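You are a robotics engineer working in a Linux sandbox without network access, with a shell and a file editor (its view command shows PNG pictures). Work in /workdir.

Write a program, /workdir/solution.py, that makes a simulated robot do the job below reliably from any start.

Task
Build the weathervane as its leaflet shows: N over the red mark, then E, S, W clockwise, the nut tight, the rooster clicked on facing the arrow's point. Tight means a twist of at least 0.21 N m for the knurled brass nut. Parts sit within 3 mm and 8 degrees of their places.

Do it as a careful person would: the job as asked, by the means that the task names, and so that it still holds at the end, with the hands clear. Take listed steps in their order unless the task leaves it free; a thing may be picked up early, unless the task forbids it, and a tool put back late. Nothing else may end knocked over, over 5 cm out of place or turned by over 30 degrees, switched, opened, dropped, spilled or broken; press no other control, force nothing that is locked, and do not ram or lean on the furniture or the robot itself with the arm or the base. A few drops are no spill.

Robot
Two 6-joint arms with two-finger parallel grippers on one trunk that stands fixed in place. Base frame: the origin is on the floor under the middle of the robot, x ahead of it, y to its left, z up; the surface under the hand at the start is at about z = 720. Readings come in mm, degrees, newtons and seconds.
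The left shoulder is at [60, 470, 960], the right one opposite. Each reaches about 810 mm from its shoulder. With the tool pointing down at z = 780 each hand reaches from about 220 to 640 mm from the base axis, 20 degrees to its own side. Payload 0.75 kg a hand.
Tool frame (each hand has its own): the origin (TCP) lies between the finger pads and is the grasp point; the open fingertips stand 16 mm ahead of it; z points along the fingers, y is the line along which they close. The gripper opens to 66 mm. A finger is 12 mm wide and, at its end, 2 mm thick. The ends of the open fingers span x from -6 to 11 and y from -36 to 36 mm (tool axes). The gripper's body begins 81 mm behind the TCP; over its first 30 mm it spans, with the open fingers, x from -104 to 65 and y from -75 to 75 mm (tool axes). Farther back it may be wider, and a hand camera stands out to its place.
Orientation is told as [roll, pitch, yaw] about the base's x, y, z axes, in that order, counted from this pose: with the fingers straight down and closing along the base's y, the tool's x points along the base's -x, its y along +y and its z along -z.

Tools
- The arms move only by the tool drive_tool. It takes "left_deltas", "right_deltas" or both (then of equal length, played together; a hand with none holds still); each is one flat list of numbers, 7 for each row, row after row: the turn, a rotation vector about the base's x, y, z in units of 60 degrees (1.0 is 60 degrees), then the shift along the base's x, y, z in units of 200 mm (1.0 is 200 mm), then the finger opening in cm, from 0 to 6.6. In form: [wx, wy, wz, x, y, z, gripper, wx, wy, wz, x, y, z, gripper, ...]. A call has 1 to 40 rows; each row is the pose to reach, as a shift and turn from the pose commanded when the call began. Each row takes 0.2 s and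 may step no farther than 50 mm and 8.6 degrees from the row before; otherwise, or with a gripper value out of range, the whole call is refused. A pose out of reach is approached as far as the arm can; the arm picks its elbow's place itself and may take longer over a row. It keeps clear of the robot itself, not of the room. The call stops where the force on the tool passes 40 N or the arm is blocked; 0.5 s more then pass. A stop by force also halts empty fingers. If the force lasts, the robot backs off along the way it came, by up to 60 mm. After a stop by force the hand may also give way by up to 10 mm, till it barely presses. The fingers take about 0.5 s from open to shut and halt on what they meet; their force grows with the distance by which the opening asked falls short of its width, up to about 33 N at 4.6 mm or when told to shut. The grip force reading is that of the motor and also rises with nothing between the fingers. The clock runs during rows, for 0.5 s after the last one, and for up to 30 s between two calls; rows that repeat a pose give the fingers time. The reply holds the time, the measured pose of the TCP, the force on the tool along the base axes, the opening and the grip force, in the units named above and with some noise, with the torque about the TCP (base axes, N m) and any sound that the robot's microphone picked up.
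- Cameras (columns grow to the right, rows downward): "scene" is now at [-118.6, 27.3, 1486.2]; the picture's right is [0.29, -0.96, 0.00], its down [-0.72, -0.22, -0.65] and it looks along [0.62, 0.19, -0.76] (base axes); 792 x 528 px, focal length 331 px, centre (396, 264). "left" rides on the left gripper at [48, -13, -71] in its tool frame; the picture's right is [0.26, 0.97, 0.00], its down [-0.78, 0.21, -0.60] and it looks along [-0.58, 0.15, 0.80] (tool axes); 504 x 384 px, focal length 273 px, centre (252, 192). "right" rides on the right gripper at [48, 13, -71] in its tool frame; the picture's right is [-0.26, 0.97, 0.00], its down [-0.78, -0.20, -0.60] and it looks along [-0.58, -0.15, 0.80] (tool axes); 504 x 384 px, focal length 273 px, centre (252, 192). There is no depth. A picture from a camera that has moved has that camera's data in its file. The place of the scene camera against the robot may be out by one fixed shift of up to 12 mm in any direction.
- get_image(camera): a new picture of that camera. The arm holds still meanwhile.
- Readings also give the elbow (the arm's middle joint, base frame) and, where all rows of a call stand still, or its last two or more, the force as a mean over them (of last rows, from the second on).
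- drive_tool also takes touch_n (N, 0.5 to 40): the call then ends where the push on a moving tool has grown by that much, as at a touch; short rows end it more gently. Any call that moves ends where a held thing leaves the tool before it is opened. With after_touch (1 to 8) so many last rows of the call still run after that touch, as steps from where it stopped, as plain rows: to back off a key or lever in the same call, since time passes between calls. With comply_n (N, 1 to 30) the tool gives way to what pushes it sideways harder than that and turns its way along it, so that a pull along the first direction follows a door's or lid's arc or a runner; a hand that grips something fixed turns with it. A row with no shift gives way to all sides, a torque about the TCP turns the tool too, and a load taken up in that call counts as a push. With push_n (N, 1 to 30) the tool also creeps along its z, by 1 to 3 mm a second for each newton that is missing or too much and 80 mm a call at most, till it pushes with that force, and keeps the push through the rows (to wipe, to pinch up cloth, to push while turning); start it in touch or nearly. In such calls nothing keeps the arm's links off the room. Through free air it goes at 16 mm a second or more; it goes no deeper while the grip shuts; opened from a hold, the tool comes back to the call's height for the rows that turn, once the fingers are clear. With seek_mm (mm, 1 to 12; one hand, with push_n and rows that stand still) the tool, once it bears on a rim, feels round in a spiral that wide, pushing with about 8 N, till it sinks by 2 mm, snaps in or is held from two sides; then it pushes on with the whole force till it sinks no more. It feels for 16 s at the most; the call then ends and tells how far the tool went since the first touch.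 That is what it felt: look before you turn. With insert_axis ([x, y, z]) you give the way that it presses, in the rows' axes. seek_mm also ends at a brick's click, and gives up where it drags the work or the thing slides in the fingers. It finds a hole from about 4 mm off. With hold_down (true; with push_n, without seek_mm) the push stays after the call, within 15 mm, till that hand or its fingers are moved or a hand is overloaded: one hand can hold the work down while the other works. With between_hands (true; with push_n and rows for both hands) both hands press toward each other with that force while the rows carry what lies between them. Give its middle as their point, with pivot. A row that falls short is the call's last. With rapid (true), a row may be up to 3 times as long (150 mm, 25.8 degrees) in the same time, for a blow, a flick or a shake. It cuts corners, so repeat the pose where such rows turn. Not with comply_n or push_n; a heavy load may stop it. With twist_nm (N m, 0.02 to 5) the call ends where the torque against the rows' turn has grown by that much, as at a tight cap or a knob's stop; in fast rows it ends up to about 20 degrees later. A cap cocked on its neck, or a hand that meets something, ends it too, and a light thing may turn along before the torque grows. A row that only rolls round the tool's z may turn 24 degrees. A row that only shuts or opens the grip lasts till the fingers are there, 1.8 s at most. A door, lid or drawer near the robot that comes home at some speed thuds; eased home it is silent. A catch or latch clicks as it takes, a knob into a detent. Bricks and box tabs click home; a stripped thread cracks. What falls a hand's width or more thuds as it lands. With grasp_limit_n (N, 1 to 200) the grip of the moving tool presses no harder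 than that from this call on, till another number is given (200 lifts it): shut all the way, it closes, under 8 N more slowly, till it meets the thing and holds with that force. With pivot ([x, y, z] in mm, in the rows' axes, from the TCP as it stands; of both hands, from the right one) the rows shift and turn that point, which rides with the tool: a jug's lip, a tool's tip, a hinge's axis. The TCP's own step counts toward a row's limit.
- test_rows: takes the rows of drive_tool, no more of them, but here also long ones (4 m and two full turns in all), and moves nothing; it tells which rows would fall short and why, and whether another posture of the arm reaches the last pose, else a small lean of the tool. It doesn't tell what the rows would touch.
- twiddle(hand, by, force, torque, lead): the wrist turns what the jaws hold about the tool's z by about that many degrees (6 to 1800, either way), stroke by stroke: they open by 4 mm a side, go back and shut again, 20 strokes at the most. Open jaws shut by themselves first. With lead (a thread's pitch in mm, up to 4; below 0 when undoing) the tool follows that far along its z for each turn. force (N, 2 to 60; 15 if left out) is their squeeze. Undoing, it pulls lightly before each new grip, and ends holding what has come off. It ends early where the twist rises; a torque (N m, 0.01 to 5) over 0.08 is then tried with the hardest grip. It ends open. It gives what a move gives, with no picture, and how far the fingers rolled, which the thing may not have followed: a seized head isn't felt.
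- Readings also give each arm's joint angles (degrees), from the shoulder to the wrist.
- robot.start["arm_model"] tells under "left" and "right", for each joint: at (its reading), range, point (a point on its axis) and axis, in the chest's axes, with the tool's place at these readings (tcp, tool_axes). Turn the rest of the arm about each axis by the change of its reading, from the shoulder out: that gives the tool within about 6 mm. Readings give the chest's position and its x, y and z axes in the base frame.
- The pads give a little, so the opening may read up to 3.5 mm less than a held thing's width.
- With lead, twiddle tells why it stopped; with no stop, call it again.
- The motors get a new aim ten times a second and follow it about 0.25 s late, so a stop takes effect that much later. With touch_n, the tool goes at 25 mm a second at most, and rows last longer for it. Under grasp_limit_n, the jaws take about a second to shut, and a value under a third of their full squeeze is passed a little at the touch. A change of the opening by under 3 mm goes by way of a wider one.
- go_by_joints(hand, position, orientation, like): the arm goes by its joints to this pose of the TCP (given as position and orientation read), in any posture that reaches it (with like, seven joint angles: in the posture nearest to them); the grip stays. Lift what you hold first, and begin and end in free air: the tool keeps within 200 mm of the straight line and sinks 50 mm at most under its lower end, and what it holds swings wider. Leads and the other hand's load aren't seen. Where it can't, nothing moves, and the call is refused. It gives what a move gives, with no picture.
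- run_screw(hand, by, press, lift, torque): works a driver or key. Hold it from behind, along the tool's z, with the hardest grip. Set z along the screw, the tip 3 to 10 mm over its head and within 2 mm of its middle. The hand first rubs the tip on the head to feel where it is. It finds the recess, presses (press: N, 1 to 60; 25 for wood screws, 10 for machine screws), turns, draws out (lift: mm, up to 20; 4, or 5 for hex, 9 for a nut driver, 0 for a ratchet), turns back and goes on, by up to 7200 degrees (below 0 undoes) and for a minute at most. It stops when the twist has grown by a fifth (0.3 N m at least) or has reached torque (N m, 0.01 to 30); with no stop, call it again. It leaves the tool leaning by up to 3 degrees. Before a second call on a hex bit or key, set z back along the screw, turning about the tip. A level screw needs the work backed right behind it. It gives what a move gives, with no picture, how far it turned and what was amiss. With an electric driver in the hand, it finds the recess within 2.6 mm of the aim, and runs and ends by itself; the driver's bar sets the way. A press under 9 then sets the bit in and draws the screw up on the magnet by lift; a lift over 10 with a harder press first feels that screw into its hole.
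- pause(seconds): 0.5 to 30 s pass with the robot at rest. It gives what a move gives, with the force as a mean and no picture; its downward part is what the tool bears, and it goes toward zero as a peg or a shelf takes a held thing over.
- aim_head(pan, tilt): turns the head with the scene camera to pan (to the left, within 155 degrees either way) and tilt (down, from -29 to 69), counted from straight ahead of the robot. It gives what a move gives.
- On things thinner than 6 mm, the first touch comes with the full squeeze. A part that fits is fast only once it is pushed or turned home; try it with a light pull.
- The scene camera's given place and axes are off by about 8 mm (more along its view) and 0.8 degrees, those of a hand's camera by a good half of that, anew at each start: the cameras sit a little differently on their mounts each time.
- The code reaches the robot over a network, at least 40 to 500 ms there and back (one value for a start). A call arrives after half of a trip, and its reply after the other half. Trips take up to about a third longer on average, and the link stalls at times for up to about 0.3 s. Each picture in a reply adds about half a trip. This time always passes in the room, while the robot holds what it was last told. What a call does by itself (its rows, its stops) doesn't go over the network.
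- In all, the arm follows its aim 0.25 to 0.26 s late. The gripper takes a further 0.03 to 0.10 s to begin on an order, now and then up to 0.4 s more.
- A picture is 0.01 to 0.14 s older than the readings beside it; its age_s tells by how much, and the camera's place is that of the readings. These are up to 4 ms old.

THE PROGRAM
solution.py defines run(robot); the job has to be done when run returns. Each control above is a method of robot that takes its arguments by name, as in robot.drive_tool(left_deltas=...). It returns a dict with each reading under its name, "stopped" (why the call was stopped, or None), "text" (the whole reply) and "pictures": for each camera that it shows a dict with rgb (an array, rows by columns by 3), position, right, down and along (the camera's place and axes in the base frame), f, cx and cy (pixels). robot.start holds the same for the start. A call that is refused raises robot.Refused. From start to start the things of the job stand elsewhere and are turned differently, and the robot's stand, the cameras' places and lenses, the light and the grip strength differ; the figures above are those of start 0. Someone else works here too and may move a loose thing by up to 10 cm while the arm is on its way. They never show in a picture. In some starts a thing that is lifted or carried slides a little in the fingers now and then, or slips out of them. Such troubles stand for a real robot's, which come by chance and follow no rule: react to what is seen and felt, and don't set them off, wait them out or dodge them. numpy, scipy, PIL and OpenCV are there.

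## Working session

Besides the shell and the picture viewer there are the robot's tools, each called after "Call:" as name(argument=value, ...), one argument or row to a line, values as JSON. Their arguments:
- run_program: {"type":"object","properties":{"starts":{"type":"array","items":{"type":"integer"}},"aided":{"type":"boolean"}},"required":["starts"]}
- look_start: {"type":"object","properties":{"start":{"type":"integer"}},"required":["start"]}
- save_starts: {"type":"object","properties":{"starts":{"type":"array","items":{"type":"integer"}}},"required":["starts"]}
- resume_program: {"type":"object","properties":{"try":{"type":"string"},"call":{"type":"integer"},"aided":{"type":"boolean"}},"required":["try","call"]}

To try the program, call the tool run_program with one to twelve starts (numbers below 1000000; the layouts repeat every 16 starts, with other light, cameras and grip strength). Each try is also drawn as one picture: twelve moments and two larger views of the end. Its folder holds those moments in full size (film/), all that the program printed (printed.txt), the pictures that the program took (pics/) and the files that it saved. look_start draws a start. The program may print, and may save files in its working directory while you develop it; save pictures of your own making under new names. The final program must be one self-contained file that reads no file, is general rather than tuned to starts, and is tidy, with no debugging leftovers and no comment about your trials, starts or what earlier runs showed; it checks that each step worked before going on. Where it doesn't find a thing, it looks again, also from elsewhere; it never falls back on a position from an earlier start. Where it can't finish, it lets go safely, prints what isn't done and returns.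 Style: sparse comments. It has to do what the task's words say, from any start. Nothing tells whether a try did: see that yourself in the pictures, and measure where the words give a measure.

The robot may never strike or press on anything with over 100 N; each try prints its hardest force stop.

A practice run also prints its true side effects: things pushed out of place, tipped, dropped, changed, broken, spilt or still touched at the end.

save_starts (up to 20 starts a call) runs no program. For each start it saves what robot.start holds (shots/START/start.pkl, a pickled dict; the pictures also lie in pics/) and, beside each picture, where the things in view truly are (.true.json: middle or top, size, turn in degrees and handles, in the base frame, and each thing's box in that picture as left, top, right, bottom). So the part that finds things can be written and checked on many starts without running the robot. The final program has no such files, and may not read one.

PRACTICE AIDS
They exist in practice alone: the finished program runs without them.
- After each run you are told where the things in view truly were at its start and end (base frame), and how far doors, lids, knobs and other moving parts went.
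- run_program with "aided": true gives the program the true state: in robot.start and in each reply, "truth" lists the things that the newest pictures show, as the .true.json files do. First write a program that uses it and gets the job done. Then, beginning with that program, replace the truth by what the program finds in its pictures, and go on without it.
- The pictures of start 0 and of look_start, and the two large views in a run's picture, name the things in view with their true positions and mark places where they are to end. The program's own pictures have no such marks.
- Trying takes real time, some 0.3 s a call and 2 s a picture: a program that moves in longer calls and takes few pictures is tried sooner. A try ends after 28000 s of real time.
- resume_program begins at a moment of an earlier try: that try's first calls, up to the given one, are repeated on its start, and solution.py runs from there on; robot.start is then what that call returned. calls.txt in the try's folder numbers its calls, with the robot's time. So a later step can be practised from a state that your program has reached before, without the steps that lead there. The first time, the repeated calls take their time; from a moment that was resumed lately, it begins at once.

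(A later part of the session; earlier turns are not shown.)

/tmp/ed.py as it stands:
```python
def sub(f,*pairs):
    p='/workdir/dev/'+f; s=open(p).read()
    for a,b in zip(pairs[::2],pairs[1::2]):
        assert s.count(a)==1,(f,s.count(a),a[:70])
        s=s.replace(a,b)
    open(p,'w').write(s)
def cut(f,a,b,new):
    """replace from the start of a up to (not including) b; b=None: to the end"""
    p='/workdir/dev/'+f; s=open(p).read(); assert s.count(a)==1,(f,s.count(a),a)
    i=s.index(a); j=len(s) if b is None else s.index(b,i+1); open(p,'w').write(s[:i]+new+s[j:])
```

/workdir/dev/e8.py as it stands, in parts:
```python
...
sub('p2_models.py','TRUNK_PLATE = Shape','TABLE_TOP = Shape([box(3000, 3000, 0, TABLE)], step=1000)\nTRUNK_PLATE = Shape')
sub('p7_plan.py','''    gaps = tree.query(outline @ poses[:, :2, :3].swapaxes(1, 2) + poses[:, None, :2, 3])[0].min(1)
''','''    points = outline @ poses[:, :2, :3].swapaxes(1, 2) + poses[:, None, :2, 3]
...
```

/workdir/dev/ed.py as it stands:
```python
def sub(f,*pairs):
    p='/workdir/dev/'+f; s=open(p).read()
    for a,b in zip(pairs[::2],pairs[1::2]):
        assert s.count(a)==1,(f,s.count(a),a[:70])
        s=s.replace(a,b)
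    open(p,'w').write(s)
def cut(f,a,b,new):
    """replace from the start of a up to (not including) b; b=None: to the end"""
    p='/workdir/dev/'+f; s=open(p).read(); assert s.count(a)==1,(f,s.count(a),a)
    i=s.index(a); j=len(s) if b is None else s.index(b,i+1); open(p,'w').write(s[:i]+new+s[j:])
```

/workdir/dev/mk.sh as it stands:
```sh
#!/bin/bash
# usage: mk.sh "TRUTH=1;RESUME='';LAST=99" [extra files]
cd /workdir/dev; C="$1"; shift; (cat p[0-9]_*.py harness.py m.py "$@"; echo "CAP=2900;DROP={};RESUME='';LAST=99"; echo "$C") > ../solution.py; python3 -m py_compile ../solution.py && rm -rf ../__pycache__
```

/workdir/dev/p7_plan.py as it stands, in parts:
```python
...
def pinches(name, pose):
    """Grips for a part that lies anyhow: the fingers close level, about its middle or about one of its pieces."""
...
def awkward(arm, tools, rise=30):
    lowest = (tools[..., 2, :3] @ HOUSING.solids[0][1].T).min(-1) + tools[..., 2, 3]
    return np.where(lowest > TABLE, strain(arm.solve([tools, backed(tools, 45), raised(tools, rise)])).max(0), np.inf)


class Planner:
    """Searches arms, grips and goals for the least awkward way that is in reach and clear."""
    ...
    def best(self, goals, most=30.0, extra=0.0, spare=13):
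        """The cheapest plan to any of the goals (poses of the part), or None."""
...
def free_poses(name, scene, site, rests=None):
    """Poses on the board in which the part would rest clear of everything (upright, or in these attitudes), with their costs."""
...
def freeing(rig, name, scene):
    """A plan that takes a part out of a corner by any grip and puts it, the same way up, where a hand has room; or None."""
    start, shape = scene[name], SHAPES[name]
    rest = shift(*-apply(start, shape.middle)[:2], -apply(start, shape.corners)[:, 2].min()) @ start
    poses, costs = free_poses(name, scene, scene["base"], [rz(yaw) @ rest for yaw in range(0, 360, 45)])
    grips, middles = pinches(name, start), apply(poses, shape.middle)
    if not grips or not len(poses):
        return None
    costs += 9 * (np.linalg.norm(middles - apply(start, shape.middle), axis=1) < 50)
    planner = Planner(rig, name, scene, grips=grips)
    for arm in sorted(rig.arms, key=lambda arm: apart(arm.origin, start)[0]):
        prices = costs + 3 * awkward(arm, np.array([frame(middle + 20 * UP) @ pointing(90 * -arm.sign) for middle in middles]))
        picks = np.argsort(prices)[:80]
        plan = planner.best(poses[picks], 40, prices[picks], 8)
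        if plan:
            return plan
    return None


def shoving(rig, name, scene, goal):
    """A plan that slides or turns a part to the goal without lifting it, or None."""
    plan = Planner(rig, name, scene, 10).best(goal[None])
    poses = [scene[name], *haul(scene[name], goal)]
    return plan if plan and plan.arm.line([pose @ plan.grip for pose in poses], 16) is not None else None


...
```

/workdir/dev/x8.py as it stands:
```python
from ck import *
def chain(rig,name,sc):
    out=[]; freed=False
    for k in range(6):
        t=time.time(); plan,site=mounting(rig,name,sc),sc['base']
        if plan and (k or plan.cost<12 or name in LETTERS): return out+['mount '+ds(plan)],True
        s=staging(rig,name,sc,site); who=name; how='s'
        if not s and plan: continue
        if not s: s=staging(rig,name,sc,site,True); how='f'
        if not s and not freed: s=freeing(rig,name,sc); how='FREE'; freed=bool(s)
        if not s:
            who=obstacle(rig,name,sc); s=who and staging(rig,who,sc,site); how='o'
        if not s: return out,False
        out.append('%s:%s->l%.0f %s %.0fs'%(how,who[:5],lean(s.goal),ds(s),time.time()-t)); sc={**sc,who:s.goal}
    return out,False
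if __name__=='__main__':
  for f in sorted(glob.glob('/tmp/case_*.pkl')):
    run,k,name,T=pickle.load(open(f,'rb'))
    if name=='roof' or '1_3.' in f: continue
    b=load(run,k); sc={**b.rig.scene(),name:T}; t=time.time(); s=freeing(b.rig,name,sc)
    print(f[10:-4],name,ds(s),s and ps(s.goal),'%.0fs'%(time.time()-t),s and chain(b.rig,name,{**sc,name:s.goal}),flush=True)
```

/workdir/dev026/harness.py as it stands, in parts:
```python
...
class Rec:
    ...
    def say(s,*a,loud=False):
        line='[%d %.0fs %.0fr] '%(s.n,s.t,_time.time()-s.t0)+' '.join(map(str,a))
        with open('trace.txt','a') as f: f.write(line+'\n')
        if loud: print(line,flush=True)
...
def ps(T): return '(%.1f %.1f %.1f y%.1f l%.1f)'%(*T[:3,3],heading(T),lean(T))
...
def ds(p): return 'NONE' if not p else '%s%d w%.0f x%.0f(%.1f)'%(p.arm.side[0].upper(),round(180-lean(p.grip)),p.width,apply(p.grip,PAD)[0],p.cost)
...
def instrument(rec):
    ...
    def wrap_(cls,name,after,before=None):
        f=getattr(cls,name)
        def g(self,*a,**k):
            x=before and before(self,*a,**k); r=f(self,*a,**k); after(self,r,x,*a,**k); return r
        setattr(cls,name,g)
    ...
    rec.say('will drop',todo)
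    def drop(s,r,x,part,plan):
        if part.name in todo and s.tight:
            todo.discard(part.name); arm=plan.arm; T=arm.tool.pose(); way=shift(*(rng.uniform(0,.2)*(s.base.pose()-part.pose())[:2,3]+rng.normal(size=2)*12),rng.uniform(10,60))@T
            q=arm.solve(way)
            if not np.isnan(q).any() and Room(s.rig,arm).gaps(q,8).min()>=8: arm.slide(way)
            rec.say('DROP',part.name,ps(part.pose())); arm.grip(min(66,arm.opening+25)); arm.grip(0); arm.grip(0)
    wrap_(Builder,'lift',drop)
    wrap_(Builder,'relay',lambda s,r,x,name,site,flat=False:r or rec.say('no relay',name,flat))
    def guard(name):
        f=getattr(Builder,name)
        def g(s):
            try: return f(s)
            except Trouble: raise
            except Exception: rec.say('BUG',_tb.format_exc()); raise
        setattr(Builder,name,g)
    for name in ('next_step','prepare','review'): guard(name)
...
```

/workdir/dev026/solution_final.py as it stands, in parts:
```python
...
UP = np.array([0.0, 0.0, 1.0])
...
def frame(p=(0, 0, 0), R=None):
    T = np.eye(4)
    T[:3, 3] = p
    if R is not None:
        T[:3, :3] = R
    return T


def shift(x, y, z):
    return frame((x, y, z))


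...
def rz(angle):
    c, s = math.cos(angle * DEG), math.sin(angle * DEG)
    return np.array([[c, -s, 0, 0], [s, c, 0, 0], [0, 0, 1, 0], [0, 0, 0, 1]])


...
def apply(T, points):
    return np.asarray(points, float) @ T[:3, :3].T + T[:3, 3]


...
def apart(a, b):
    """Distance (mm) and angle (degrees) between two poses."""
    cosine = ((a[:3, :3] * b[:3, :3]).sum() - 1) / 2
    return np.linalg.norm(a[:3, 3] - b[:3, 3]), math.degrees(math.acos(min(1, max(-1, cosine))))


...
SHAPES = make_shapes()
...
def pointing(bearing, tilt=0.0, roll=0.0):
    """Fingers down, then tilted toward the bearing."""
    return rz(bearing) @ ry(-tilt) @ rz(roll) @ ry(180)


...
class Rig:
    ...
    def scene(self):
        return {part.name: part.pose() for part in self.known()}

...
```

```bash
cd /workdir/dev; python3 - <<'E'
from ed import *
cut('p7_plan.py','''    start, shape = scene[name], SHAPES[name]
    rest = shift(''','''def shoving(''','''    start, shape = scene[name], SHAPES[name]
    middle, grips = apply(start, shape.middle), pinches(name, start)
    rest = shift(*-middle[:2], -apply(start, shape.corners)[:, 2].min()) @ start
    poses, costs = free_poses(name, scene, scene["base"], [rz(yaw) @ rest for yaw in range(0, 360, 45)])
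    spots = (poses @ frame(shape.middle))[:, :3, 3]
    costs += 9 * (np.linalg.norm(spots - middle, axis=1) < 50)
    for arm in sorted(rig.arms, key=lambda arm: apart(arm.origin, start)[0]) if grips and len(poses) else ():
        prices = costs + 3 * awkward(arm, np.array([frame(spot + 20 * UP) for spot in spots]) @ pointing(0))
        picks = np.argsort(prices)[:80]
        plan = Planner(rig, name, scene, grips=grips).best(poses[picks], 40, prices[picks], 8)
        if plan:
            return plan
    return None


''')
E
OMP_NUM_THREADS=1 timeout 550 python3 x8.py
```

```text
1_10 small ball L81 w24 x0(3.7) (443.6 285.7 741.7 y-117.1 l90.0) 0s (['mount L80 w27 x0(4.5)'], True)
1_13 rooster L73 w35 x10(12.5) (385.6 21.1 736.2 y-107.7 l90.0) 0s (['s:roost->l0 L42 w16 x0(20.4) 1s', 'mount L0 w6 x0(-0.5)'], True)
1_2 nut L93 w16 x0(3.5) (564.9 385.5 742.9 y100.9 l90.0) 1s (['mount L75 w28 x0(3.1)'], True)
1_4 small ball R76 w26 x-0(16.3) (454.9 -30.7 742.1 y-59.2 l90.0) 1s (['FREE:small->l90 R83 w26 x-0(6.7) 10s', 'o:roost->l0 R15 w6 x0(-0.4) 13s', 'mount R60 w27 x0(2.1)'], True)
1_5 nut L131 w26 x4(5.8) (432.0 236.9 743.6 y31.9 l90.0) 1s (['mount L55 w28 x0(3.8)'], True)
1_8 nut NONE None 2s None
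2_0 E NONE None 1s None
2_16 N R104 w33 x5(14.6) (440.9 -27.7 731.4 y-74.7 l90.0) 1s (['f:N->l90 R90 w37 x-14(19.4) 3s', 'mount R42 w27 x0(20.8)'], True)
2_19 rooster NONE None 0s None
2_31 W NONE None 1s None
2_4 rooster NONE None 0s None
```

```bash
cd /workdir/dev; python3 - <<'E'
from ed import *
cut('harness.py','''    def drop(s,r,x,part,plan):''','''    wrap_(Builder,'relay',''','''    call0=Rig.call
    def call(s,name,**k):
        for arm in s.arms:
            key=arm.side+'_deltas'
            if name=='drive_tool' and key in k and arm.held and arm.held.name in todo and not arm.held.built and len(k[key])>=70 and 'push_n' not in k:
                rows=np.reshape(k[key],(-1,7)); i=rng.integers(0,len(rows)-5); rows[i:i+3,6]=min(6.6,arm.opening/10+1.4); k[key]=rows.ravel().tolist()
                todo.discard(arm.held.name); rec.say('DROP',arm.held.name,'row',i,'of',len(rows),'at',arm.aim[:3,3]+200*rows[i,3:6])
        return call0(s,name,**k)
    Rig.call=call
    wrap_(Builder,'carry',lambda *a:0,lambda s,name,plan:plan and rec.say('carry',name,ds(plan),'spare %.0f'%(plan.opening-plan.width),'to',ps(plan.goal)))
''')
E
pkill -f x3.py; tail -n +18 /tmp/x3a.txt | cut -c1-170
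./mk.sh "RESUME='';LAST=99;CAP=3300;DROP={'large ball':.55,'small ball':.5,'nut':.55,'roof':.2,'cupola':.2,'cross':.15,'arrow':.2,'letter':.4,'rooster':.35}"
export OMP_NUM_THREADS=1 OPENBLAS_NUM_THREADS=1; (timeout 5000 python3 x3.py "range(118,220)" > /tmp/x3b.txt 2>&1 &)
```

```text
(no output)
```

Call:
run_program(
  starts=[100,101,102,103,104,105,106,107,108,109,110,111],
  aided=true,
)

```text
start 100: the program ran to its end; ended at 1806 s after 692 calls; force stops 0; side effects: none; picture: runs/027_start100/film.png
truly, at the start (base frame, mm): weathervane base middle [478.0, 106.0, 831.0], turned -15.0 degrees; louvred cupola middle [306.0, 117.0, 755.0], turned -180.0 degrees; copper roof middle [536.0, 311.0, 746.0], turned 47.0 degrees; large copper ball middle [363.0, 44.0, 743.0], turned 134.0 degrees; compass cross middle [370.0, 280.0, 737.0], turned -90.0 degrees; small copper ball middle [259.0, -15.0, 730.0], turned 163.0 degrees; north letter middle [323.0, -20.0, 754.0], turned -90.0 degrees; east letter middle [385.0, -90.0, 754.0], turned -90.0 degrees; south letter middle [323.0, -90.0, 754.0], turned -90.0 degrees; west letter middle [385.0, -20.0, 754.0], turned -90.0 degrees; vane arrow middle [422.0, -76.0, 746.0], turned -93.0 degrees; knurled brass nut middle [265.0, 40.0, 727.0], turned -129.0 degrees; painted rooster middle [460.0, -49.0, 777.0], turned -90.0 degrees; grey parts board middle [420.0, 110.0, 730.0], turned -90.0 degrees; single flag base middle [640.0, 225.0, 741.0], turned -90.0 degrees
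truly, at the end (base frame, mm): weathervane base middle [456.0, 166.0, 831.0], turned -32.0 degrees; louvred cupola middle [457.0, 165.0, 775.0], turned -32.0 degrees; copper roof middle [456.0, 166.0, 818.0], turned 58.0 degrees; large copper ball middle [456.0, 166.0, 849.0], turned 111.0 degrees; compass cross middle [457.0, 166.0, 871.0], turned 147.0 degrees; small copper ball middle [457.0, 166.0, 889.0], turned 124.0 degrees; north letter middle [421.0, 111.0, 892.0], turned 57.0 degrees; east letter middle [401.0, 202.0, 892.0], turned -32.0 degrees; south letter middle [493.0, 222.0, 892.0], turned 57.0 degrees; west letter middle [513.0, 131.0, 892.0], turned -34.0 degrees; vane arrow middle [457.0, 165.0, 934.0], turned -32.0 degrees; knurled brass nut middle [456.0, 166.0, 906.0], turned -168.0 degrees; painted rooster middle [454.0, 165.0, 988.0], turned -32.0 degrees; long-staffed vintage flag cloth middle [623.0, 655.0, 1067.0]
truly, parts that move: table tool drawer slides from 0 (shut) to 300 (open) mm: 0 at the start, 0 to 0 on the way, 0 at the end
Setback: the large ball slipped out of the left hand
Setback: the nut slipped out of the left hand
692 calls []

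start 101: the program ran to its end; ended at 1116 s after 368 calls; force stops 0; side effects: none; picture: runs/027_start101/film.png
truly, at the start (base frame, mm): weathervane base middle [486.0, 16.0, 831.0], turned -89.0 degrees; louvred cupola middle [505.0, 137.0, 755.0], turned -89.0 degrees; copper roof middle [589.0, 258.0, 742.0], turned 91.0 degrees; large copper ball middle [494.0, 237.0, 743.0], turned -88.0 degrees; compass cross middle [365.0, 185.0, 737.0], turned -89.0 degrees; small copper ball middle [313.0, -50.0, 739.0], turned 78.0 degrees; north letter middle [321.0, -115.0, 754.0], turned -89.0 degrees; east letter middle [383.0, -185.0, 754.0], turned -89.0 degrees; south letter middle [321.0, -185.0, 754.0], turned -89.0 degrees; west letter middle [383.0, -115.0, 754.0], turned -89.0 degrees; vane arrow middle [523.0, -143.0, 746.0], turned -89.0 degrees; knurled brass nut middle [414.0, -245.0, 736.0], turned 10.0 degrees; painted rooster middle [458.0, -143.0, 777.0], turned -89.0 degrees; grey parts board middle [416.0, 16.0, 730.0], turned -89.0 degrees; single flag base middle [640.0, 125.0, 741.0], turned -90.0 degrees
truly, at the end (base frame, mm): weathervane base middle [360.0, 76.0, 831.0], turned -148.0 degrees; louvred cupola middle [360.0, 76.0, 775.0], turned 32.0 degrees; copper roof middle [550.0, 132.0, 746.0], turned 1.0 degrees; large copper ball middle [494.0, 237.0, 743.0], turned -88.0 degrees; compass cross middle [317.0, 238.0, 737.0], turned -15.0 degrees; small copper ball middle [313.0, -50.0, 739.0], turned 78.0 degrees; north letter middle [321.0, -115.0, 754.0], turned -89.0 degrees; east letter middle [383.0, -185.0, 754.0], turned -89.0 degrees; south letter middle [321.0, -185.0, 754.0], turned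 -89.0 degrees; west letter middle [383.0, -115.0, 754.0], turned -89.0 degrees; vane arrow middle [523.0, -143.0, 746.0], turned -89.0 degrees; knurled brass nut middle [414.0, -245.0, 736.0], turned 10.0 degrees; painted rooster middle [458.0, -143.0, 777.0], turned -89.0 degrees; long-staffed vintage flag cloth middle [624.0, 555.0, 1067.0]
truly, parts that move: table tool drawer slides from 0 (shut) to 300 (open) mm: 0 at the start, 0 to 0 on the way, 0 at the end
Setback: the cupola slipped out of the left hand
Setback: the roof slipped out of the left hand
Setback: the fingers didn't get the roof
Setback: the fingers didn't get the roof
Setback: the fingers didn't get the roof
Setback: the fingers didn't get the roof
Setback: the fingers didn't get the roof
Gave up: the fingers didn't get the roof
368 calls ["the roof isn't on", "the large ball isn't on", "the cross isn't on", "the small ball isn't on", "the nut isn't on", "the nut isn't known to be tight", "the N isn't in its slot", "the E isn't in its slot", "the S isn't in its slot", "the W isn't in its slot", "the arrow isn't on", "the rooster isn't on"]

start 102: the program ran to its end; ended at 2130 s after 570 calls; force stops 0; side effects: vane nut on the floor; picture: runs/027_start102/film.png
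truly, at the start (base frame, mm): weathervane base middle [488.0, 133.0, 832.0], turned -88.0 degrees; louvred cupola middle [503.0, 254.0, 755.0], turned -88.0 degrees; copper roof middle [584.0, 368.0, 742.0], turned 72.0 degrees; large copper ball middle [264.0, 48.0, 734.0], turned -51.0 degrees; compass cross middle [362.0, 298.0, 737.0], turned -88.0 degrees; small copper ball middle [378.0, 180.0, 739.0], turned -128.0 degrees; north letter middle [326.0, -3.0, 755.0], turned -88.0 degrees; east letter middle [390.0, -71.0, 755.0], turned -88.0 degrees; south letter middle [328.0, -73.0, 755.0], turned -88.0 degrees; west letter middle [388.0, -1.0, 754.0], turned -88.0 degrees; vane arrow middle [529.0, -26.0, 746.0], turned -88.0 degrees; knurled brass nut middle [279.0, -72.0, 732.0], turned -143.0 degrees; painted rooster middle [464.0, -27.0, 777.0], turned -88.0 degrees; grey parts board middle [418.0, 130.0, 731.0], turned -88.0 degrees; single flag base middle [640.0, 225.0, 741.0], turned -90.0 degrees; small navy stick flag middle [722.0, 315.0, 723.0], turned -92.0 degrees
truly, at the end (base frame, mm): weathervane base middle [487.0, 133.0, 832.0], turned -88.0 degrees; louvred cupola middle [502.0, 254.0, 755.0], turned -88.0 degrees; copper roof middle [584.0, 368.0, 742.0], turned 73.0 degrees; large copper ball middle [263.0, 48.0, 734.0], turned -51.0 degrees; compass cross middle [361.0, 298.0, 737.0], turned -88.0 degrees; small copper ball middle [377.0, 180.0, 739.0], turned -128.0 degrees; north letter middle [324.0, -2.0, 755.0], turned -88.0 degrees; east letter middle [388.0, -70.0, 755.0], turned -88.0 degrees; south letter middle [327.0, -72.0, 755.0], turned -88.0 degrees; west letter middle [386.0, 0.0, 754.0], turned -88.0 degrees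; vane arrow middle [527.0, -26.0, 746.0], turned -88.0 degrees; painted rooster middle [462.0, -27.0, 777.0], turned -88.0 degrees; long-staffed vintage flag cloth middle [623.0, 655.0, 1067.0]
truly, parts that move: table tool drawer slides from 0 (shut) to 300 (open) mm: 0 at the start, 0 to 0 on the way, 0 at the end
Setback: the nut slipped out of the left hand
Setback: the nut is nowhere to be seen
Setback: the nut is nowhere to be seen
Setback: the nut is nowhere to be seen
Setback: the nut is nowhere to be seen
Setback: the nut is nowhere to be seen
Setback: the nut is nowhere to be seen
Setback: the nut is nowhere to be seen
Setback: the nut is nowhere to be seen
Setback: the nut is nowhere to be seen
Gave up: the nut is nowhere to be seen
570 calls ["the cupola isn't on", "the roof isn't on", "the large ball isn't on", "the cross isn't on", "the small ball isn't on", "the nut isn't on", "the nut isn't known to be tight", "the N isn't in its slot", "the E isn't in its slot", "the S isn't in its slot", "the W isn't in its slot", "the arrow isn't on", "the rooster isn't on"]

start 103: the program ran to its end; ended at 1128 s after 519 calls; force stops 0; side effects: none; picture: runs/027_start103/film.png
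truly, at the start (base frame, mm): weathervane base middle [490.0, 10.0, 831.0], turned -90.0 degrees; louvred cupola middle [507.0, 219.0, 755.0], turned 83.0 degrees; copper roof middle [604.0, 239.0, 743.0], turned 30.0 degrees; large copper ball middle [537.0, 107.0, 743.0], turned 159.0 degrees; compass cross middle [370.0, 180.0, 737.0], turned -90.0 degrees; small copper ball middle [266.0, -248.0, 730.0], turned 42.0 degrees; north letter middle [323.0, -120.0, 754.0], turned -90.0 degrees; east letter middle [385.0, -190.0, 754.0], turned -90.0 degrees; south letter middle [323.0, -190.0, 754.0], turned -90.0 degrees; west letter middle [385.0, -120.0, 754.0], turned -90.0 degrees; vane arrow middle [531.0, -177.0, 746.0], turned 94.0 degrees; knurled brass nut middle [452.0, -283.0, 727.0], turned -173.0 degrees; painted rooster middle [460.0, -149.0, 777.0], turned -90.0 degrees; grey parts board middle [420.0, 10.0, 730.0], turned -90.0 degrees; single flag base middle [640.0, 125.0, 741.0], turned -90.0 degrees
truly, at the end (base frame, mm): weathervane base middle [341.0, 11.0, 831.0], turned -90.0 degrees; louvred cupola middle [521.0, 12.0, 757.0], turned 1.0 degrees; copper roof middle [606.0, 245.0, 742.0], turned 37.0 degrees; large copper ball middle [537.0, 107.0, 743.0], turned 159.0 degrees; compass cross middle [370.0, 180.0, 737.0], turned -90.0 degrees; small copper ball middle [266.0, -248.0, 730.0], turned 42.0 degrees; north letter middle [323.0, -120.0, 754.0], turned -90.0 degrees; east letter middle [385.0, -190.0, 754.0], turned -90.0 degrees; south letter middle [323.0, -190.0, 754.0], turned -90.0 degrees; west letter middle [385.0, -120.0, 754.0], turned -90.0 degrees; vane arrow middle [531.0, -177.0, 746.0], turned 94.0 degrees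; knurled brass nut middle [452.0, -283.0, 727.0], turned -173.0 degrees; painted rooster middle [460.0, -149.0, 777.0], turned -90.0 degrees; long-staffed vintage flag cloth middle [623.0, 555.0, 1067.0]
truly, parts that move: table tool drawer slides from 0 (shut) to 300 (open) mm: 0 at the start, 0 to 0 on the way, 0 at the end
Setback: the cupola slipped out of the left hand
Setback: the cupola has shifted too far in the fingers
Setback: the cupola doesn't go on
Setback: the cupola has shifted too far in the fingers
Setback: the cupola has shifted too far in the fingers
Setback: the cupola has shifted too far in the fingers
Gave up: the cupola has shifted too far in the fingers
519 calls ["the cupola isn't on", "the roof isn't on", "the large ball isn't on", "the cross isn't on", "the small ball isn't on", "the nut isn't on", "the nut isn't known to be tight", "the N isn't in its slot", "the E isn't in its slot", "the S isn't in its slot", "the W isn't in its slot", "the arrow isn't on", "the rooster isn't on"]

start 104: the program ran to its end; ended at 2736 s after 1023 calls; force stops 0; side effects: none; picture: runs/027_start104/film.png
truly, at the start (base frame, mm): weathervane base middle [481.0, 12.0, 831.0], turned -89.0 degrees; louvred cupola middle [498.0, 132.0, 755.0], turned -89.0 degrees; copper roof middle [555.0, 237.0, 745.0], turned 166.0 degrees; large copper ball middle [572.0, 135.0, 734.0], turned 172.0 degrees; compass cross middle [357.0, 179.0, 737.0], turned -89.0 degrees; small copper ball middle [495.0, -95.0, 739.0], turned -163.0 degrees; north letter middle [317.0, -122.0, 754.0], turned -89.0 degrees; east letter middle [381.0, -191.0, 754.0], turned -89.0 degrees; south letter middle [319.0, -192.0, 754.0], turned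 -89.0 degrees; west letter middle [379.0, -121.0, 754.0], turned -89.0 degrees; vane arrow middle [290.0, -130.0, 746.0], turned 89.0 degrees; knurled brass nut middle [356.0, 26.0, 736.0], turned -47.0 degrees; painted rooster middle [455.0, -148.0, 777.0], turned -89.0 degrees; grey parts board middle [411.0, 10.0, 730.0], turned -89.0 degrees; single flag base middle [640.0, 125.0, 741.0], turned -90.0 degrees
truly, at the end (base frame, mm): weathervane base middle [328.0, 7.0, 831.0], turned -90.0 degrees; louvred cupola middle [329.0, 6.0, 775.0], turned -89.0 degrees; copper roof middle [328.0, 6.0, 818.0], turned -90.0 degrees; large copper ball middle [328.0, 7.0, 849.0], turned 115.0 degrees; compass cross middle [328.0, 7.0, 871.0], turned 180.0 degrees; small copper ball middle [328.0, 7.0, 889.0], turned -38.0 degrees; north letter middle [262.0, 8.0, 892.0], turned -1.0 degrees; east letter middle [329.0, 73.0, 892.0], turned -90.0 degrees; south letter middle [395.0, 7.0, 892.0], turned -1.0 degrees; west letter middle [328.0, -59.0, 892.0], turned -90.0 degrees; vane arrow middle [329.0, 6.0, 934.0], turned -90.0 degrees; knurled brass nut middle [328.0, 7.0, 906.0], turned -22.0 degrees; painted rooster middle [332.0, 10.0, 988.0], turned -90.0 degrees; long-staffed vintage flag cloth middle [623.0, 555.0, 1067.0]
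truly, parts that move: table tool drawer slides from 0 (shut) to 300 (open) mm: 0 at the start, 0 to 0 on the way, 0 at the end
Setback: the nut slipped out of the right hand
Setback: the nut slipped out of the right hand
Setback: the large ball slipped out of the left hand
Setback: the cross slipped out of the left hand
Setback: the cross slipped out of the left hand
Setback: the rooster slipped out of the right hand
Setback: the small ball slipped out of the right hand
Setback: the nut is upside down and slid past its thread
1023 calls []

start 105: the program ran to its end; ended at 2200 s after 681 calls; force stops 0; side effects: vane nut on the floor; picture: runs/027_start105/film.png
truly, at the start (base frame, mm): weathervane base middle [540.0, 160.0, 831.0], turned -90.0 degrees; louvred cupola middle [585.0, 283.0, 755.0], turned -179.0 degrees; copper roof middle [555.0, 380.0, 746.0], turned -90.0 degrees; large copper ball middle [331.0, -99.0, 743.0], turned 130.0 degrees; compass cross middle [420.0, 330.0, 737.0], turned -90.0 degrees; small copper ball middle [306.0, 131.0, 730.0], turned -35.0 degrees; north letter middle [373.0, 30.0, 754.0], turned -90.0 degrees; east letter middle [435.0, -40.0, 754.0], turned -90.0 degrees; south letter middle [373.0, -40.0, 754.0], turned -90.0 degrees; west letter middle [435.0, 30.0, 754.0], turned -90.0 degrees; vane arrow middle [575.0, 0.0, 746.0], turned -90.0 degrees; knurled brass nut middle [379.0, 197.0, 736.0], turned -131.0 degrees; painted rooster middle [510.0, 1.0, 777.0], turned -90.0 degrees; grey parts board middle [470.0, 160.0, 730.0], turned -90.0 degrees; table tool drawer middle [492.0, 280.0, 608.0], slid to 0.0 (shut 0.0, open 300.0); single flag base middle [690.0, 275.0, 741.0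], turned -90.0 degrees
truly, at the end (base frame, mm): weathervane base middle [492.0, 181.0, 831.0], turned -89.0 degrees; louvred cupola middle [493.0, 181.0, 775.0], turned 91.0 degrees; copper roof middle [492.0, 181.0, 818.0], turned -89.0 degrees; large copper ball middle [492.0, 180.0, 849.0], turned 148.0 degrees; compass cross middle [492.0, 181.0, 871.0], turned 1.0 degrees; small copper ball middle [492.0, 181.0, 889.0], turned -151.0 degrees; north letter middle [373.0, 30.0, 754.0], turned -90.0 degrees; east letter middle [435.0, -40.0, 754.0], turned -90.0 degrees; south letter middle [373.0, -40.0, 754.0], turned -90.0 degrees; west letter middle [432.0, 30.0, 754.0], turned -90.0 degrees; vane arrow middle [475.0, -61.0, 746.0], turned -105.0 degrees; painted rooster middle [432.0, 95.0, 743.0], turned 29.0 degrees
truly, parts that move: table tool drawer slides from 0 (shut) to 300 (open) mm: 0 at the start, 0 to 0 on the way, 0 at the end
Setback: the rooster slipped out of the left hand
Setback: the cupola slipped out of the left hand
Setback: the large ball slipped out of the left hand
Setback: the cross slipped out of the left hand
Setback: the small ball slipped out of the left hand
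Setback: the nut slipped out of the left hand
Setback: the nut is nowhere to be seen
Setback: the nut is nowhere to be seen
Setback: the nut is nowhere to be seen
Setback: the nut is nowhere to be seen
Setback: the nut is nowhere to be seen
Gave up: the nut is nowhere to be seen
681 calls ["the nut isn't on", "the nut isn't known to be tight", "the N isn't in its slot", "the E isn't in its slot", "the S isn't in its slot", "the W isn't in its slot", "the arrow isn't on", "the rooster isn't on"]

start 106: the program ran to its end; ended at 3365 s after 994 calls; force stops 0; side effects: none; picture: runs/027_start106/film.png
truly, at the start (base frame, mm): weathervane base middle [449.0, 124.0, 831.0], turned 42.0 degrees; louvred cupola middle [410.0, 241.0, 755.0], turned -45.0 degrees; copper roof middle [384.0, 360.0, 745.0], turned 120.0 degrees; large copper ball middle [420.0, -122.0, 734.0], turned -55.0 degrees; compass cross middle [276.0, 177.0, 737.0], turned -45.0 degrees; small copper ball middle [574.0, 96.0, 739.0], turned 115.0 degrees; north letter middle [455.0, -68.0, 754.0], turned -45.0 degrees; east letter middle [548.0, -74.0, 754.0], turned -45.0 degrees; south letter middle [504.0, -118.0, 754.0], turned -45.0 degrees; west letter middle [499.0, -25.0, 754.0], turned -45.0 degrees; vane arrow middle [510.0, -83.0, 746.0], turned 133.0 degrees; knurled brass nut middle [363.0, -23.0, 736.0], turned 134.0 degrees; painted rooster middle [572.0, 8.0, 777.0], turned -45.0 degrees; grey parts board middle [431.0, 92.0, 730.0], turned -45.0 degrees; single flag base middle [505.0, 329.0, 741.0], turned -45.0 degrees
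truly, at the end (base frame, mm): weathervane base middle [404.0, 86.0, 831.0], turned -48.0 degrees; louvred cupola middle [404.0, 86.0, 775.0], turned 132.0 degrees; copper roof middle [404.0, 85.0, 818.0], turned -138.0 degrees; large copper ball middle [404.0, 86.0, 849.0], turned -41.0 degrees; compass cross middle [404.0, 86.0, 871.0], turned -138.0 degrees; small copper ball middle [404.0, 85.0, 889.0], turned 47.0 degrees; north letter middle [355.0, 42.0, 892.0], turned 42.0 degrees; east letter middle [360.0, 135.0, 892.0], turned -48.0 degrees; south letter middle [504.0, -118.0, 754.0], turned -45.0 degrees; west letter middle [498.0, -15.0, 743.0], turned -44.0 degrees; vane arrow middle [510.0, -83.0, 746.0], turned 133.0 degrees; knurled brass nut middle [404.0, 86.0, 906.0], turned -132.0 degrees; painted rooster middle [573.0, 7.0, 777.0], turned -45.0 degrees; long-staffed vintage flag cloth middle [190.0, 621.0, 1067.0]
truly, parts that move: table tool drawer slides from 0 (shut) to 300 (open) mm: 0 at the start, 0 to 0 on the way, 0 at the end
Setback: the large ball slipped out of the right hand
Setback: the cross isn't where it was
Setback: the small ball slipped out of the left hand
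Setback: the nut slipped out of the right hand
Setback: the S is nowhere to be seen
Setback: the S is nowhere to be seen
Setback: the S isn't where it was
Setback: the fingers didn't get the S
CAP
994 calls ["the S isn't in its slot", "the W isn't in its slot", "the arrow isn't on", "the rooster isn't on"]

start 107: the program ran to its end; ended at 2168 s after 785 calls; force stops 0; side effects: none; picture: runs/027_start107/film.png
truly, at the start (base frame, mm): weathervane base middle [482.0, -5.0, 831.0], turned -90.0 degrees; louvred cupola middle [502.0, 115.0, 755.0], turned -90.0 degrees; copper roof middle [497.0, 215.0, 746.0], turned -90.0 degrees; large copper ball middle [607.0, 257.0, 734.0], turned -156.0 degrees; compass cross middle [362.0, 165.0, 737.0], turned -90.0 degrees; small copper ball middle [578.0, 168.0, 730.0], turned -18.0 degrees; north letter middle [315.0, -135.0, 754.0], turned -90.0 degrees; east letter middle [377.0, -205.0, 754.0], turned -90.0 degrees; south letter middle [315.0, -205.0, 754.0], turned -90.0 degrees; west letter middle [377.0, -135.0, 754.0], turned -90.0 degrees; vane arrow middle [517.0, -165.0, 746.0], turned -90.0 degrees; knurled brass nut middle [393.0, -48.0, 736.0], turned 111.0 degrees; painted rooster middle [452.0, -164.0, 777.0], turned -90.0 degrees; grey parts board middle [412.0, -5.0, 730.0], turned -90.0 degrees; single flag base middle [640.0, 125.0, 741.0], turned -90.0 degrees
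truly, at the end (base frame, mm): weathervane base middle [373.0, 16.0, 831.0], turned -77.0 degrees; louvred cupola middle [372.0, 16.0, 775.0], turned 13.0 degrees; copper roof middle [373.0, 16.0, 818.0], turned -166.0 degrees; large copper ball middle [373.0, 16.0, 849.0], turned 127.0 degrees; compass cross middle [373.0, 16.0, 871.0], turned -167.0 degrees; small copper ball middle [373.0, 16.0, 889.0], turned -81.0 degrees; north letter middle [309.0, 1.0, 892.0], turned 14.0 degrees; east letter middle [358.0, 80.0, 892.0], turned -77.0 degrees; south letter middle [438.0, 31.0, 892.0], turned 13.0 degrees; west letter middle [388.0, -49.0, 892.0], turned -76.0 degrees; vane arrow middle [373.0, 16.0, 934.0], turned -78.0 degrees; knurled brass nut middle [373.0, 16.0, 906.0], turned -51.0 degrees; painted rooster middle [374.0, 18.0, 988.0], turned -78.0 degrees; long-staffed vintage flag cloth middle [624.0, 555.0, 1067.0]
truly, parts that move: table tool drawer slides from 0 (shut) to 300 (open) mm: 0 at the start, 0 to 0 on the way, 0 at the end
Setback: the cupola slipped out of the left hand
Setback: the roof slipped out of the left hand
Setback: the W slipped out of the right hand
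785 calls []

start 108: the program ran to its end; ended at 2078 s after 715 calls; force stops 0; side effects: none; picture: runs/027_start108/film.png
truly, at the start (base frame, mm): weathervane base middle [445.0, 177.0, 831.0], turned -45.0 degrees; louvred cupola middle [375.0, 276.0, 755.0], turned -45.0 degrees; copper roof middle [346.0, 366.0, 746.0], turned -137.0 degrees; large copper ball middle [508.0, 296.0, 734.0], turned -36.0 degrees; compass cross middle [240.0, 212.0, 737.0], turned -45.0 degrees; small copper ball middle [384.0, 22.0, 739.0], turned -144.0 degrees; north letter middle [419.0, -33.0, 754.0], turned -45.0 degrees; east letter middle [513.0, -39.0, 754.0], turned -45.0 degrees; south letter middle [469.0, -83.0, 754.0], turned -45.0 degrees; west letter middle [463.0, 11.0, 754.0], turned -45.0 degrees; vane arrow middle [583.0, 88.0, 746.0], turned -45.0 degrees; knurled brass nut middle [519.0, -148.0, 729.0], turned 110.0 degrees; painted rooster middle [537.0, 43.0, 777.0], turned -45.0 degrees; single flag base middle [470.0, 364.0, 741.0], turned -45.0 degrees; grey parts board middle [396.0, 127.0, 730.0], turned -45.0 degrees; small navy stick flag middle [464.0, 486.0, 723.0], turned -47.0 degrees
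truly, at the end (base frame, mm): weathervane base middle [409.0, 171.0, 831.0], turned -75.0 degrees; louvred cupola middle [409.0, 171.0, 775.0], turned -75.0 degrees; copper roof middle [409.0, 171.0, 818.0], turned 16.0 degrees; large copper ball middle [409.0, 170.0, 849.0], turned -96.0 degrees; compass cross middle [410.0, 171.0, 871.0], turned -76.0 degrees; small copper ball middle [409.0, 170.0, 889.0], turned 156.0 degrees; north letter middle [505.0, -134.0, 743.0], turned -44.0 degrees; east letter middle [393.0, 234.0, 892.0], turned -75.0 degrees; south letter middle [474.0, 187.0, 892.0], turned 14.0 degrees; west letter middle [426.0, 107.0, 892.0], turned -76.0 degrees; vane arrow middle [617.0, 49.0, 746.0], turned -76.0 degrees; knurled brass nut middle [409.0, 171.0, 906.0], turned 127.0 degrees; painted rooster middle [537.0, 43.0, 777.0], turned -45.0 degrees; long-staffed vintage flag cloth middle [155.0, 656.0, 1067.0]; single flag base middle [470.0, 364.0, 741.0], turned -45.0 degrees
truly, parts that move: table tool drawer slides from 0 (shut) to 300 (open) mm: 0 at the start, 0 to 0 on the way, 0 at the end
Setback: the large ball slipped out of the left hand
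Setback: the N slipped out of the left hand
Setback: no grip brings the N to its place
Setback: no grip brings the N to its place
Setback: no grip brings the N to its place
Setback: no grip brings the N to its place
Setback: no grip brings the N to its place
Setback: no grip brings the N to its place
Gave up: no grip brings the N to its place
715 calls ["the N isn't in its slot", "the arrow isn't on", "the rooster isn't on"]

start 109: the program ran to its end; ended at 2758 s after 954 calls; force stops 0; side effects: none; picture: runs/027_start109/film.png
truly, at the start (base frame, mm): weathervane base middle [481.0, 141.0, 831.0], turned -45.0 degrees; louvred cupola middle [410.0, 240.0, 755.0], turned -45.0 degrees; copper roof middle [368.0, 334.0, 746.0], turned -139.0 degrees; large copper ball middle [425.0, -95.0, 743.0], turned 173.0 degrees; compass cross middle [276.0, 177.0, 737.0], turned -45.0 degrees; small copper ball middle [379.0, 1.0, 739.0], turned -173.0 degrees; north letter middle [455.0, -69.0, 754.0], turned -45.0 degrees; east letter middle [548.0, -74.0, 754.0], turned -45.0 degrees; south letter middle [504.0, -118.0, 754.0], turned -45.0 degrees; west letter middle [499.0, -25.0, 754.0], turned -45.0 degrees; vane arrow middle [619.0, 53.0, 746.0], turned -45.0 degrees; knurled brass nut middle [493.0, 28.0, 736.0], turned -130.0 degrees; painted rooster middle [572.0, 8.0, 777.0], turned -45.0 degrees; grey parts board middle [431.0, 92.0, 730.0], turned -45.0 degrees; single flag base middle [506.0, 329.0, 741.0], turned -45.0 degrees; small navy stick flag middle [500.0, 450.0, 723.0], turned -47.0 degrees
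truly, at the end (base frame, mm): weathervane base middle [350.0, 61.0, 831.0], turned -31.0 degrees; louvred cupola middle [350.0, 61.0, 775.0], turned 149.0 degrees; copper roof middle [350.0, 61.0, 818.0], turned -122.0 degrees; large copper ball middle [350.0, 61.0, 849.0], turned 139.0 degrees; compass cross middle [350.0, 61.0, 871.0], turned -32.0 degrees; small copper ball middle [350.0, 61.0, 889.0], turned 169.0 degrees; north letter middle [449.0, 88.0, 731.0], turned 114.0 degrees; east letter middle [294.0, 95.0, 892.0], turned -32.0 degrees; south letter middle [385.0, 117.0, 892.0], turned 57.0 degrees; west letter middle [406.0, 25.0, 892.0], turned -32.0 degrees; vane arrow middle [619.0, 52.0, 746.0], turned -45.0 degrees; knurled brass nut middle [350.0, 61.0, 906.0], turned 153.0 degrees; painted rooster middle [573.0, 7.0, 777.0], turned -45.0 degrees; long-staffed vintage flag cloth middle [190.0, 621.0, 1067.0]; long-staffed vintage flag middle [171.0, 753.0, 1012.0], turned -81.0 degrees
truly, parts that move: table tool drawer slides from 0 (shut) to 300 (open) mm: 0 at the start, 0 to 0 on the way, 0 at the end
Setback: the roof slipped out of the left hand
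Setback: the nut slipped out of the left hand
Setback: the N slipped out of the right hand
Setback: the fingers didn't get the N
Setback: the fingers didn't get the N
Setback: no grip brings the N to its place
Setback: the fingers didn't get the N
Setback: the fingers didn't get the N
Setback: the fingers didn't get the N
Gave up: the fingers didn't get the N
954 calls ["the N isn't in its slot", "the arrow isn't on", "the rooster isn't on"]

start 110: the program ran to its end; ended at 1434 s after 481 calls; force stops 0; side effects: vane ball on the floor; picture: runs/027_start110/film.png
truly, at the start (base frame, mm): weathervane base middle [436.0, 84.0, 831.0], turned -131.0 degrees; louvred cupola middle [410.0, 240.0, 755.0], turned -45.0 degrees; copper roof middle [402.0, 405.0, 740.0], turned -118.0 degrees; large copper ball middle [463.0, -135.0, 743.0], turned 8.0 degrees; compass cross middle [276.0, 177.0, 737.0], turned -45.0 degrees; small copper ball middle [607.0, -132.0, 732.0], turned 151.0 degrees; north letter middle [455.0, -69.0, 754.0], turned -45.0 degrees; east letter middle [548.0, -74.0, 754.0], turned -45.0 degrees; south letter middle [504.0, -118.0, 754.0], turned -45.0 degrees; west letter middle [499.0, -25.0, 754.0], turned -45.0 degrees; vane arrow middle [619.0, 53.0, 746.0], turned -45.0 degrees; knurled brass nut middle [399.0, -45.0, 736.0], turned 173.0 degrees; painted rooster middle [572.0, 8.0, 777.0], turned -45.0 degrees; grey parts board middle [431.0, 92.0, 730.0], turned -45.0 degrees; single flag base middle [506.0, 329.0, 741.0], turned -45.0 degrees; table tool drawer middle [362.0, 192.0, 608.0], slid to 0.0 (shut 0.0, open 300.0)
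truly, at the end (base frame, mm): weathervane base middle [308.0, 109.0, 831.0], turned -145.0 degrees; louvred cupola middle [307.0, 109.0, 775.0], turned 35.0 degrees; copper roof middle [307.0, 109.0, 818.0], turned 35.0 degrees; compass cross middle [288.0, 269.0, 737.0], turned -45.0 degrees; small copper ball middle [607.0, -132.0, 732.0], turned 151.0 degrees; north letter middle [455.0, -69.0, 754.0], turned -45.0 degrees; east letter middle [548.0, -74.0, 754.0], turned -45.0 degrees; south letter middle [504.0, -118.0, 754.0], turned -45.0 degrees; west letter middle [498.0, -25.0, 754.0], turned -45.0 degrees; vane arrow middle [619.0, 53.0, 746.0], turned -45.0 degrees; knurled brass nut middle [399.0, -45.0, 736.0], turned 173.0 degrees; painted rooster middle [572.0, 8.0, 777.0], turned -45.0 degrees; long-staffed vintage flag cloth middle [190.0, 621.0, 1067.0]; long-staffed vintage flag middle [171.0, 753.0, 1012.0], turned -81.0 degrees; single flag base middle [506.0, 329.0, 741.0], turned -45.0 degrees
truly, parts that move: table tool drawer slides from 0 (shut) to 300 (open) mm: 0 at the start, 0 to 0 on the way, 0 at the end
Setback: the cross slipped out of the left hand
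Setback: the large ball slipped out of the right hand
Setback: the large ball is nowhere to be seen
Setback: the large ball is nowhere to be seen
Setback: the large ball is nowhere to be seen
Setback: the large ball is nowhere to be seen
Setback: the large ball is nowhere to be seen
Gave up: the large ball is nowhere to be seen
481 calls ["the large ball isn't on", "the cross isn't on", "the small ball isn't on", "the nut isn't on", "the nut isn't known to be tight", "the N isn't in its slot", "the E isn't in its slot", "the S isn't in its slot", "the W isn't in its slot", "the arrow isn't on", "the rooster isn't on"]

start 111: the program did not end by itself; ended at 884 s after 297 calls; force stops 0; side effects: vane ball on the floor; picture: runs/027_start111/film.png
truly, at the start (base frame, mm): weathervane base middle [445.0, 177.0, 831.0], turned -45.0 degrees; louvred cupola middle [375.0, 305.0, 755.0], turned 47.0 degrees; copper roof middle [300.0, 343.0, 746.0], turned -45.0 degrees; large copper ball middle [390.0, -61.0, 743.0], turned 175.0 degrees; compass cross middle [240.0, 212.0, 737.0], turned -45.0 degrees; small copper ball middle [553.0, -115.0, 732.0], turned -26.0 degrees; north letter middle [419.0, -33.0, 754.0], turned -45.0 degrees; east letter middle [513.0, -39.0, 754.0], turned -45.0 degrees; south letter middle [469.0, -83.0, 754.0], turned -45.0 degrees; west letter middle [463.0, 11.0, 754.0], turned -45.0 degrees; vane arrow middle [583.0, 89.0, 746.0], turned -45.0 degrees; knurled brass nut middle [310.0, 129.0, 736.0], turned 119.0 degrees; painted rooster middle [537.0, 43.0, 777.0], turned -45.0 degrees; single flag base middle [470.0, 364.0, 741.0], turned -45.0 degrees; grey parts board middle [396.0, 127.0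, 730.0], turned -45.0 degrees; small navy stick flag middle [464.0, 486.0, 723.0], turned -47.0 degrees
truly, at the end (base frame, mm): weathervane base middle [414.0, 172.0, 831.0], turned -87.0 degrees; louvred cupola middle [414.0, 172.0, 775.0], turned 93.0 degrees; copper roof middle [414.0, 172.0, 818.0], turned 3.0 degrees; compass cross middle [240.0, 212.0, 737.0], turned -45.0 degrees; small copper ball middle [553.0, -115.0, 730.0], turned -22.0 degrees; north letter middle [419.0, -33.0, 754.0], turned -45.0 degrees; east letter middle [513.0, -39.0, 754.0], turned -45.0 degrees; south letter middle [469.0, -83.0, 754.0], turned -45.0 degrees; west letter middle [463.0, 11.0, 754.0], turned -45.0 degrees; vane arrow middle [596.0, 72.0, 746.0], turned -48.0 degrees; knurled brass nut middle [310.0, 129.0, 736.0], turned 119.0 degrees; painted rooster middle [537.0, 43.0, 777.0], turned -45.0 degrees; single flag base middle [470.0, 364.0, 741.0], turned -45.0 degrees; small navy stick flag cloth middle [558.0, 468.0, 721.0]; small navy stick flag middle [464.0, 486.0, 723.0], turned -47.0 degrees; small royal-blue stick flag cloth middle [678.0, 567.0, 885.0]
truly, parts that move: table tool drawer slides from 0 (shut) to 300 (open) mm: 0 at the start, 0 to 0 on the way, 0 at the end
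Setback: the arrow slipped out of the left hand
Setback: the cupola slipped out of the left hand
Setback: the large ball slipped out of the left hand
```

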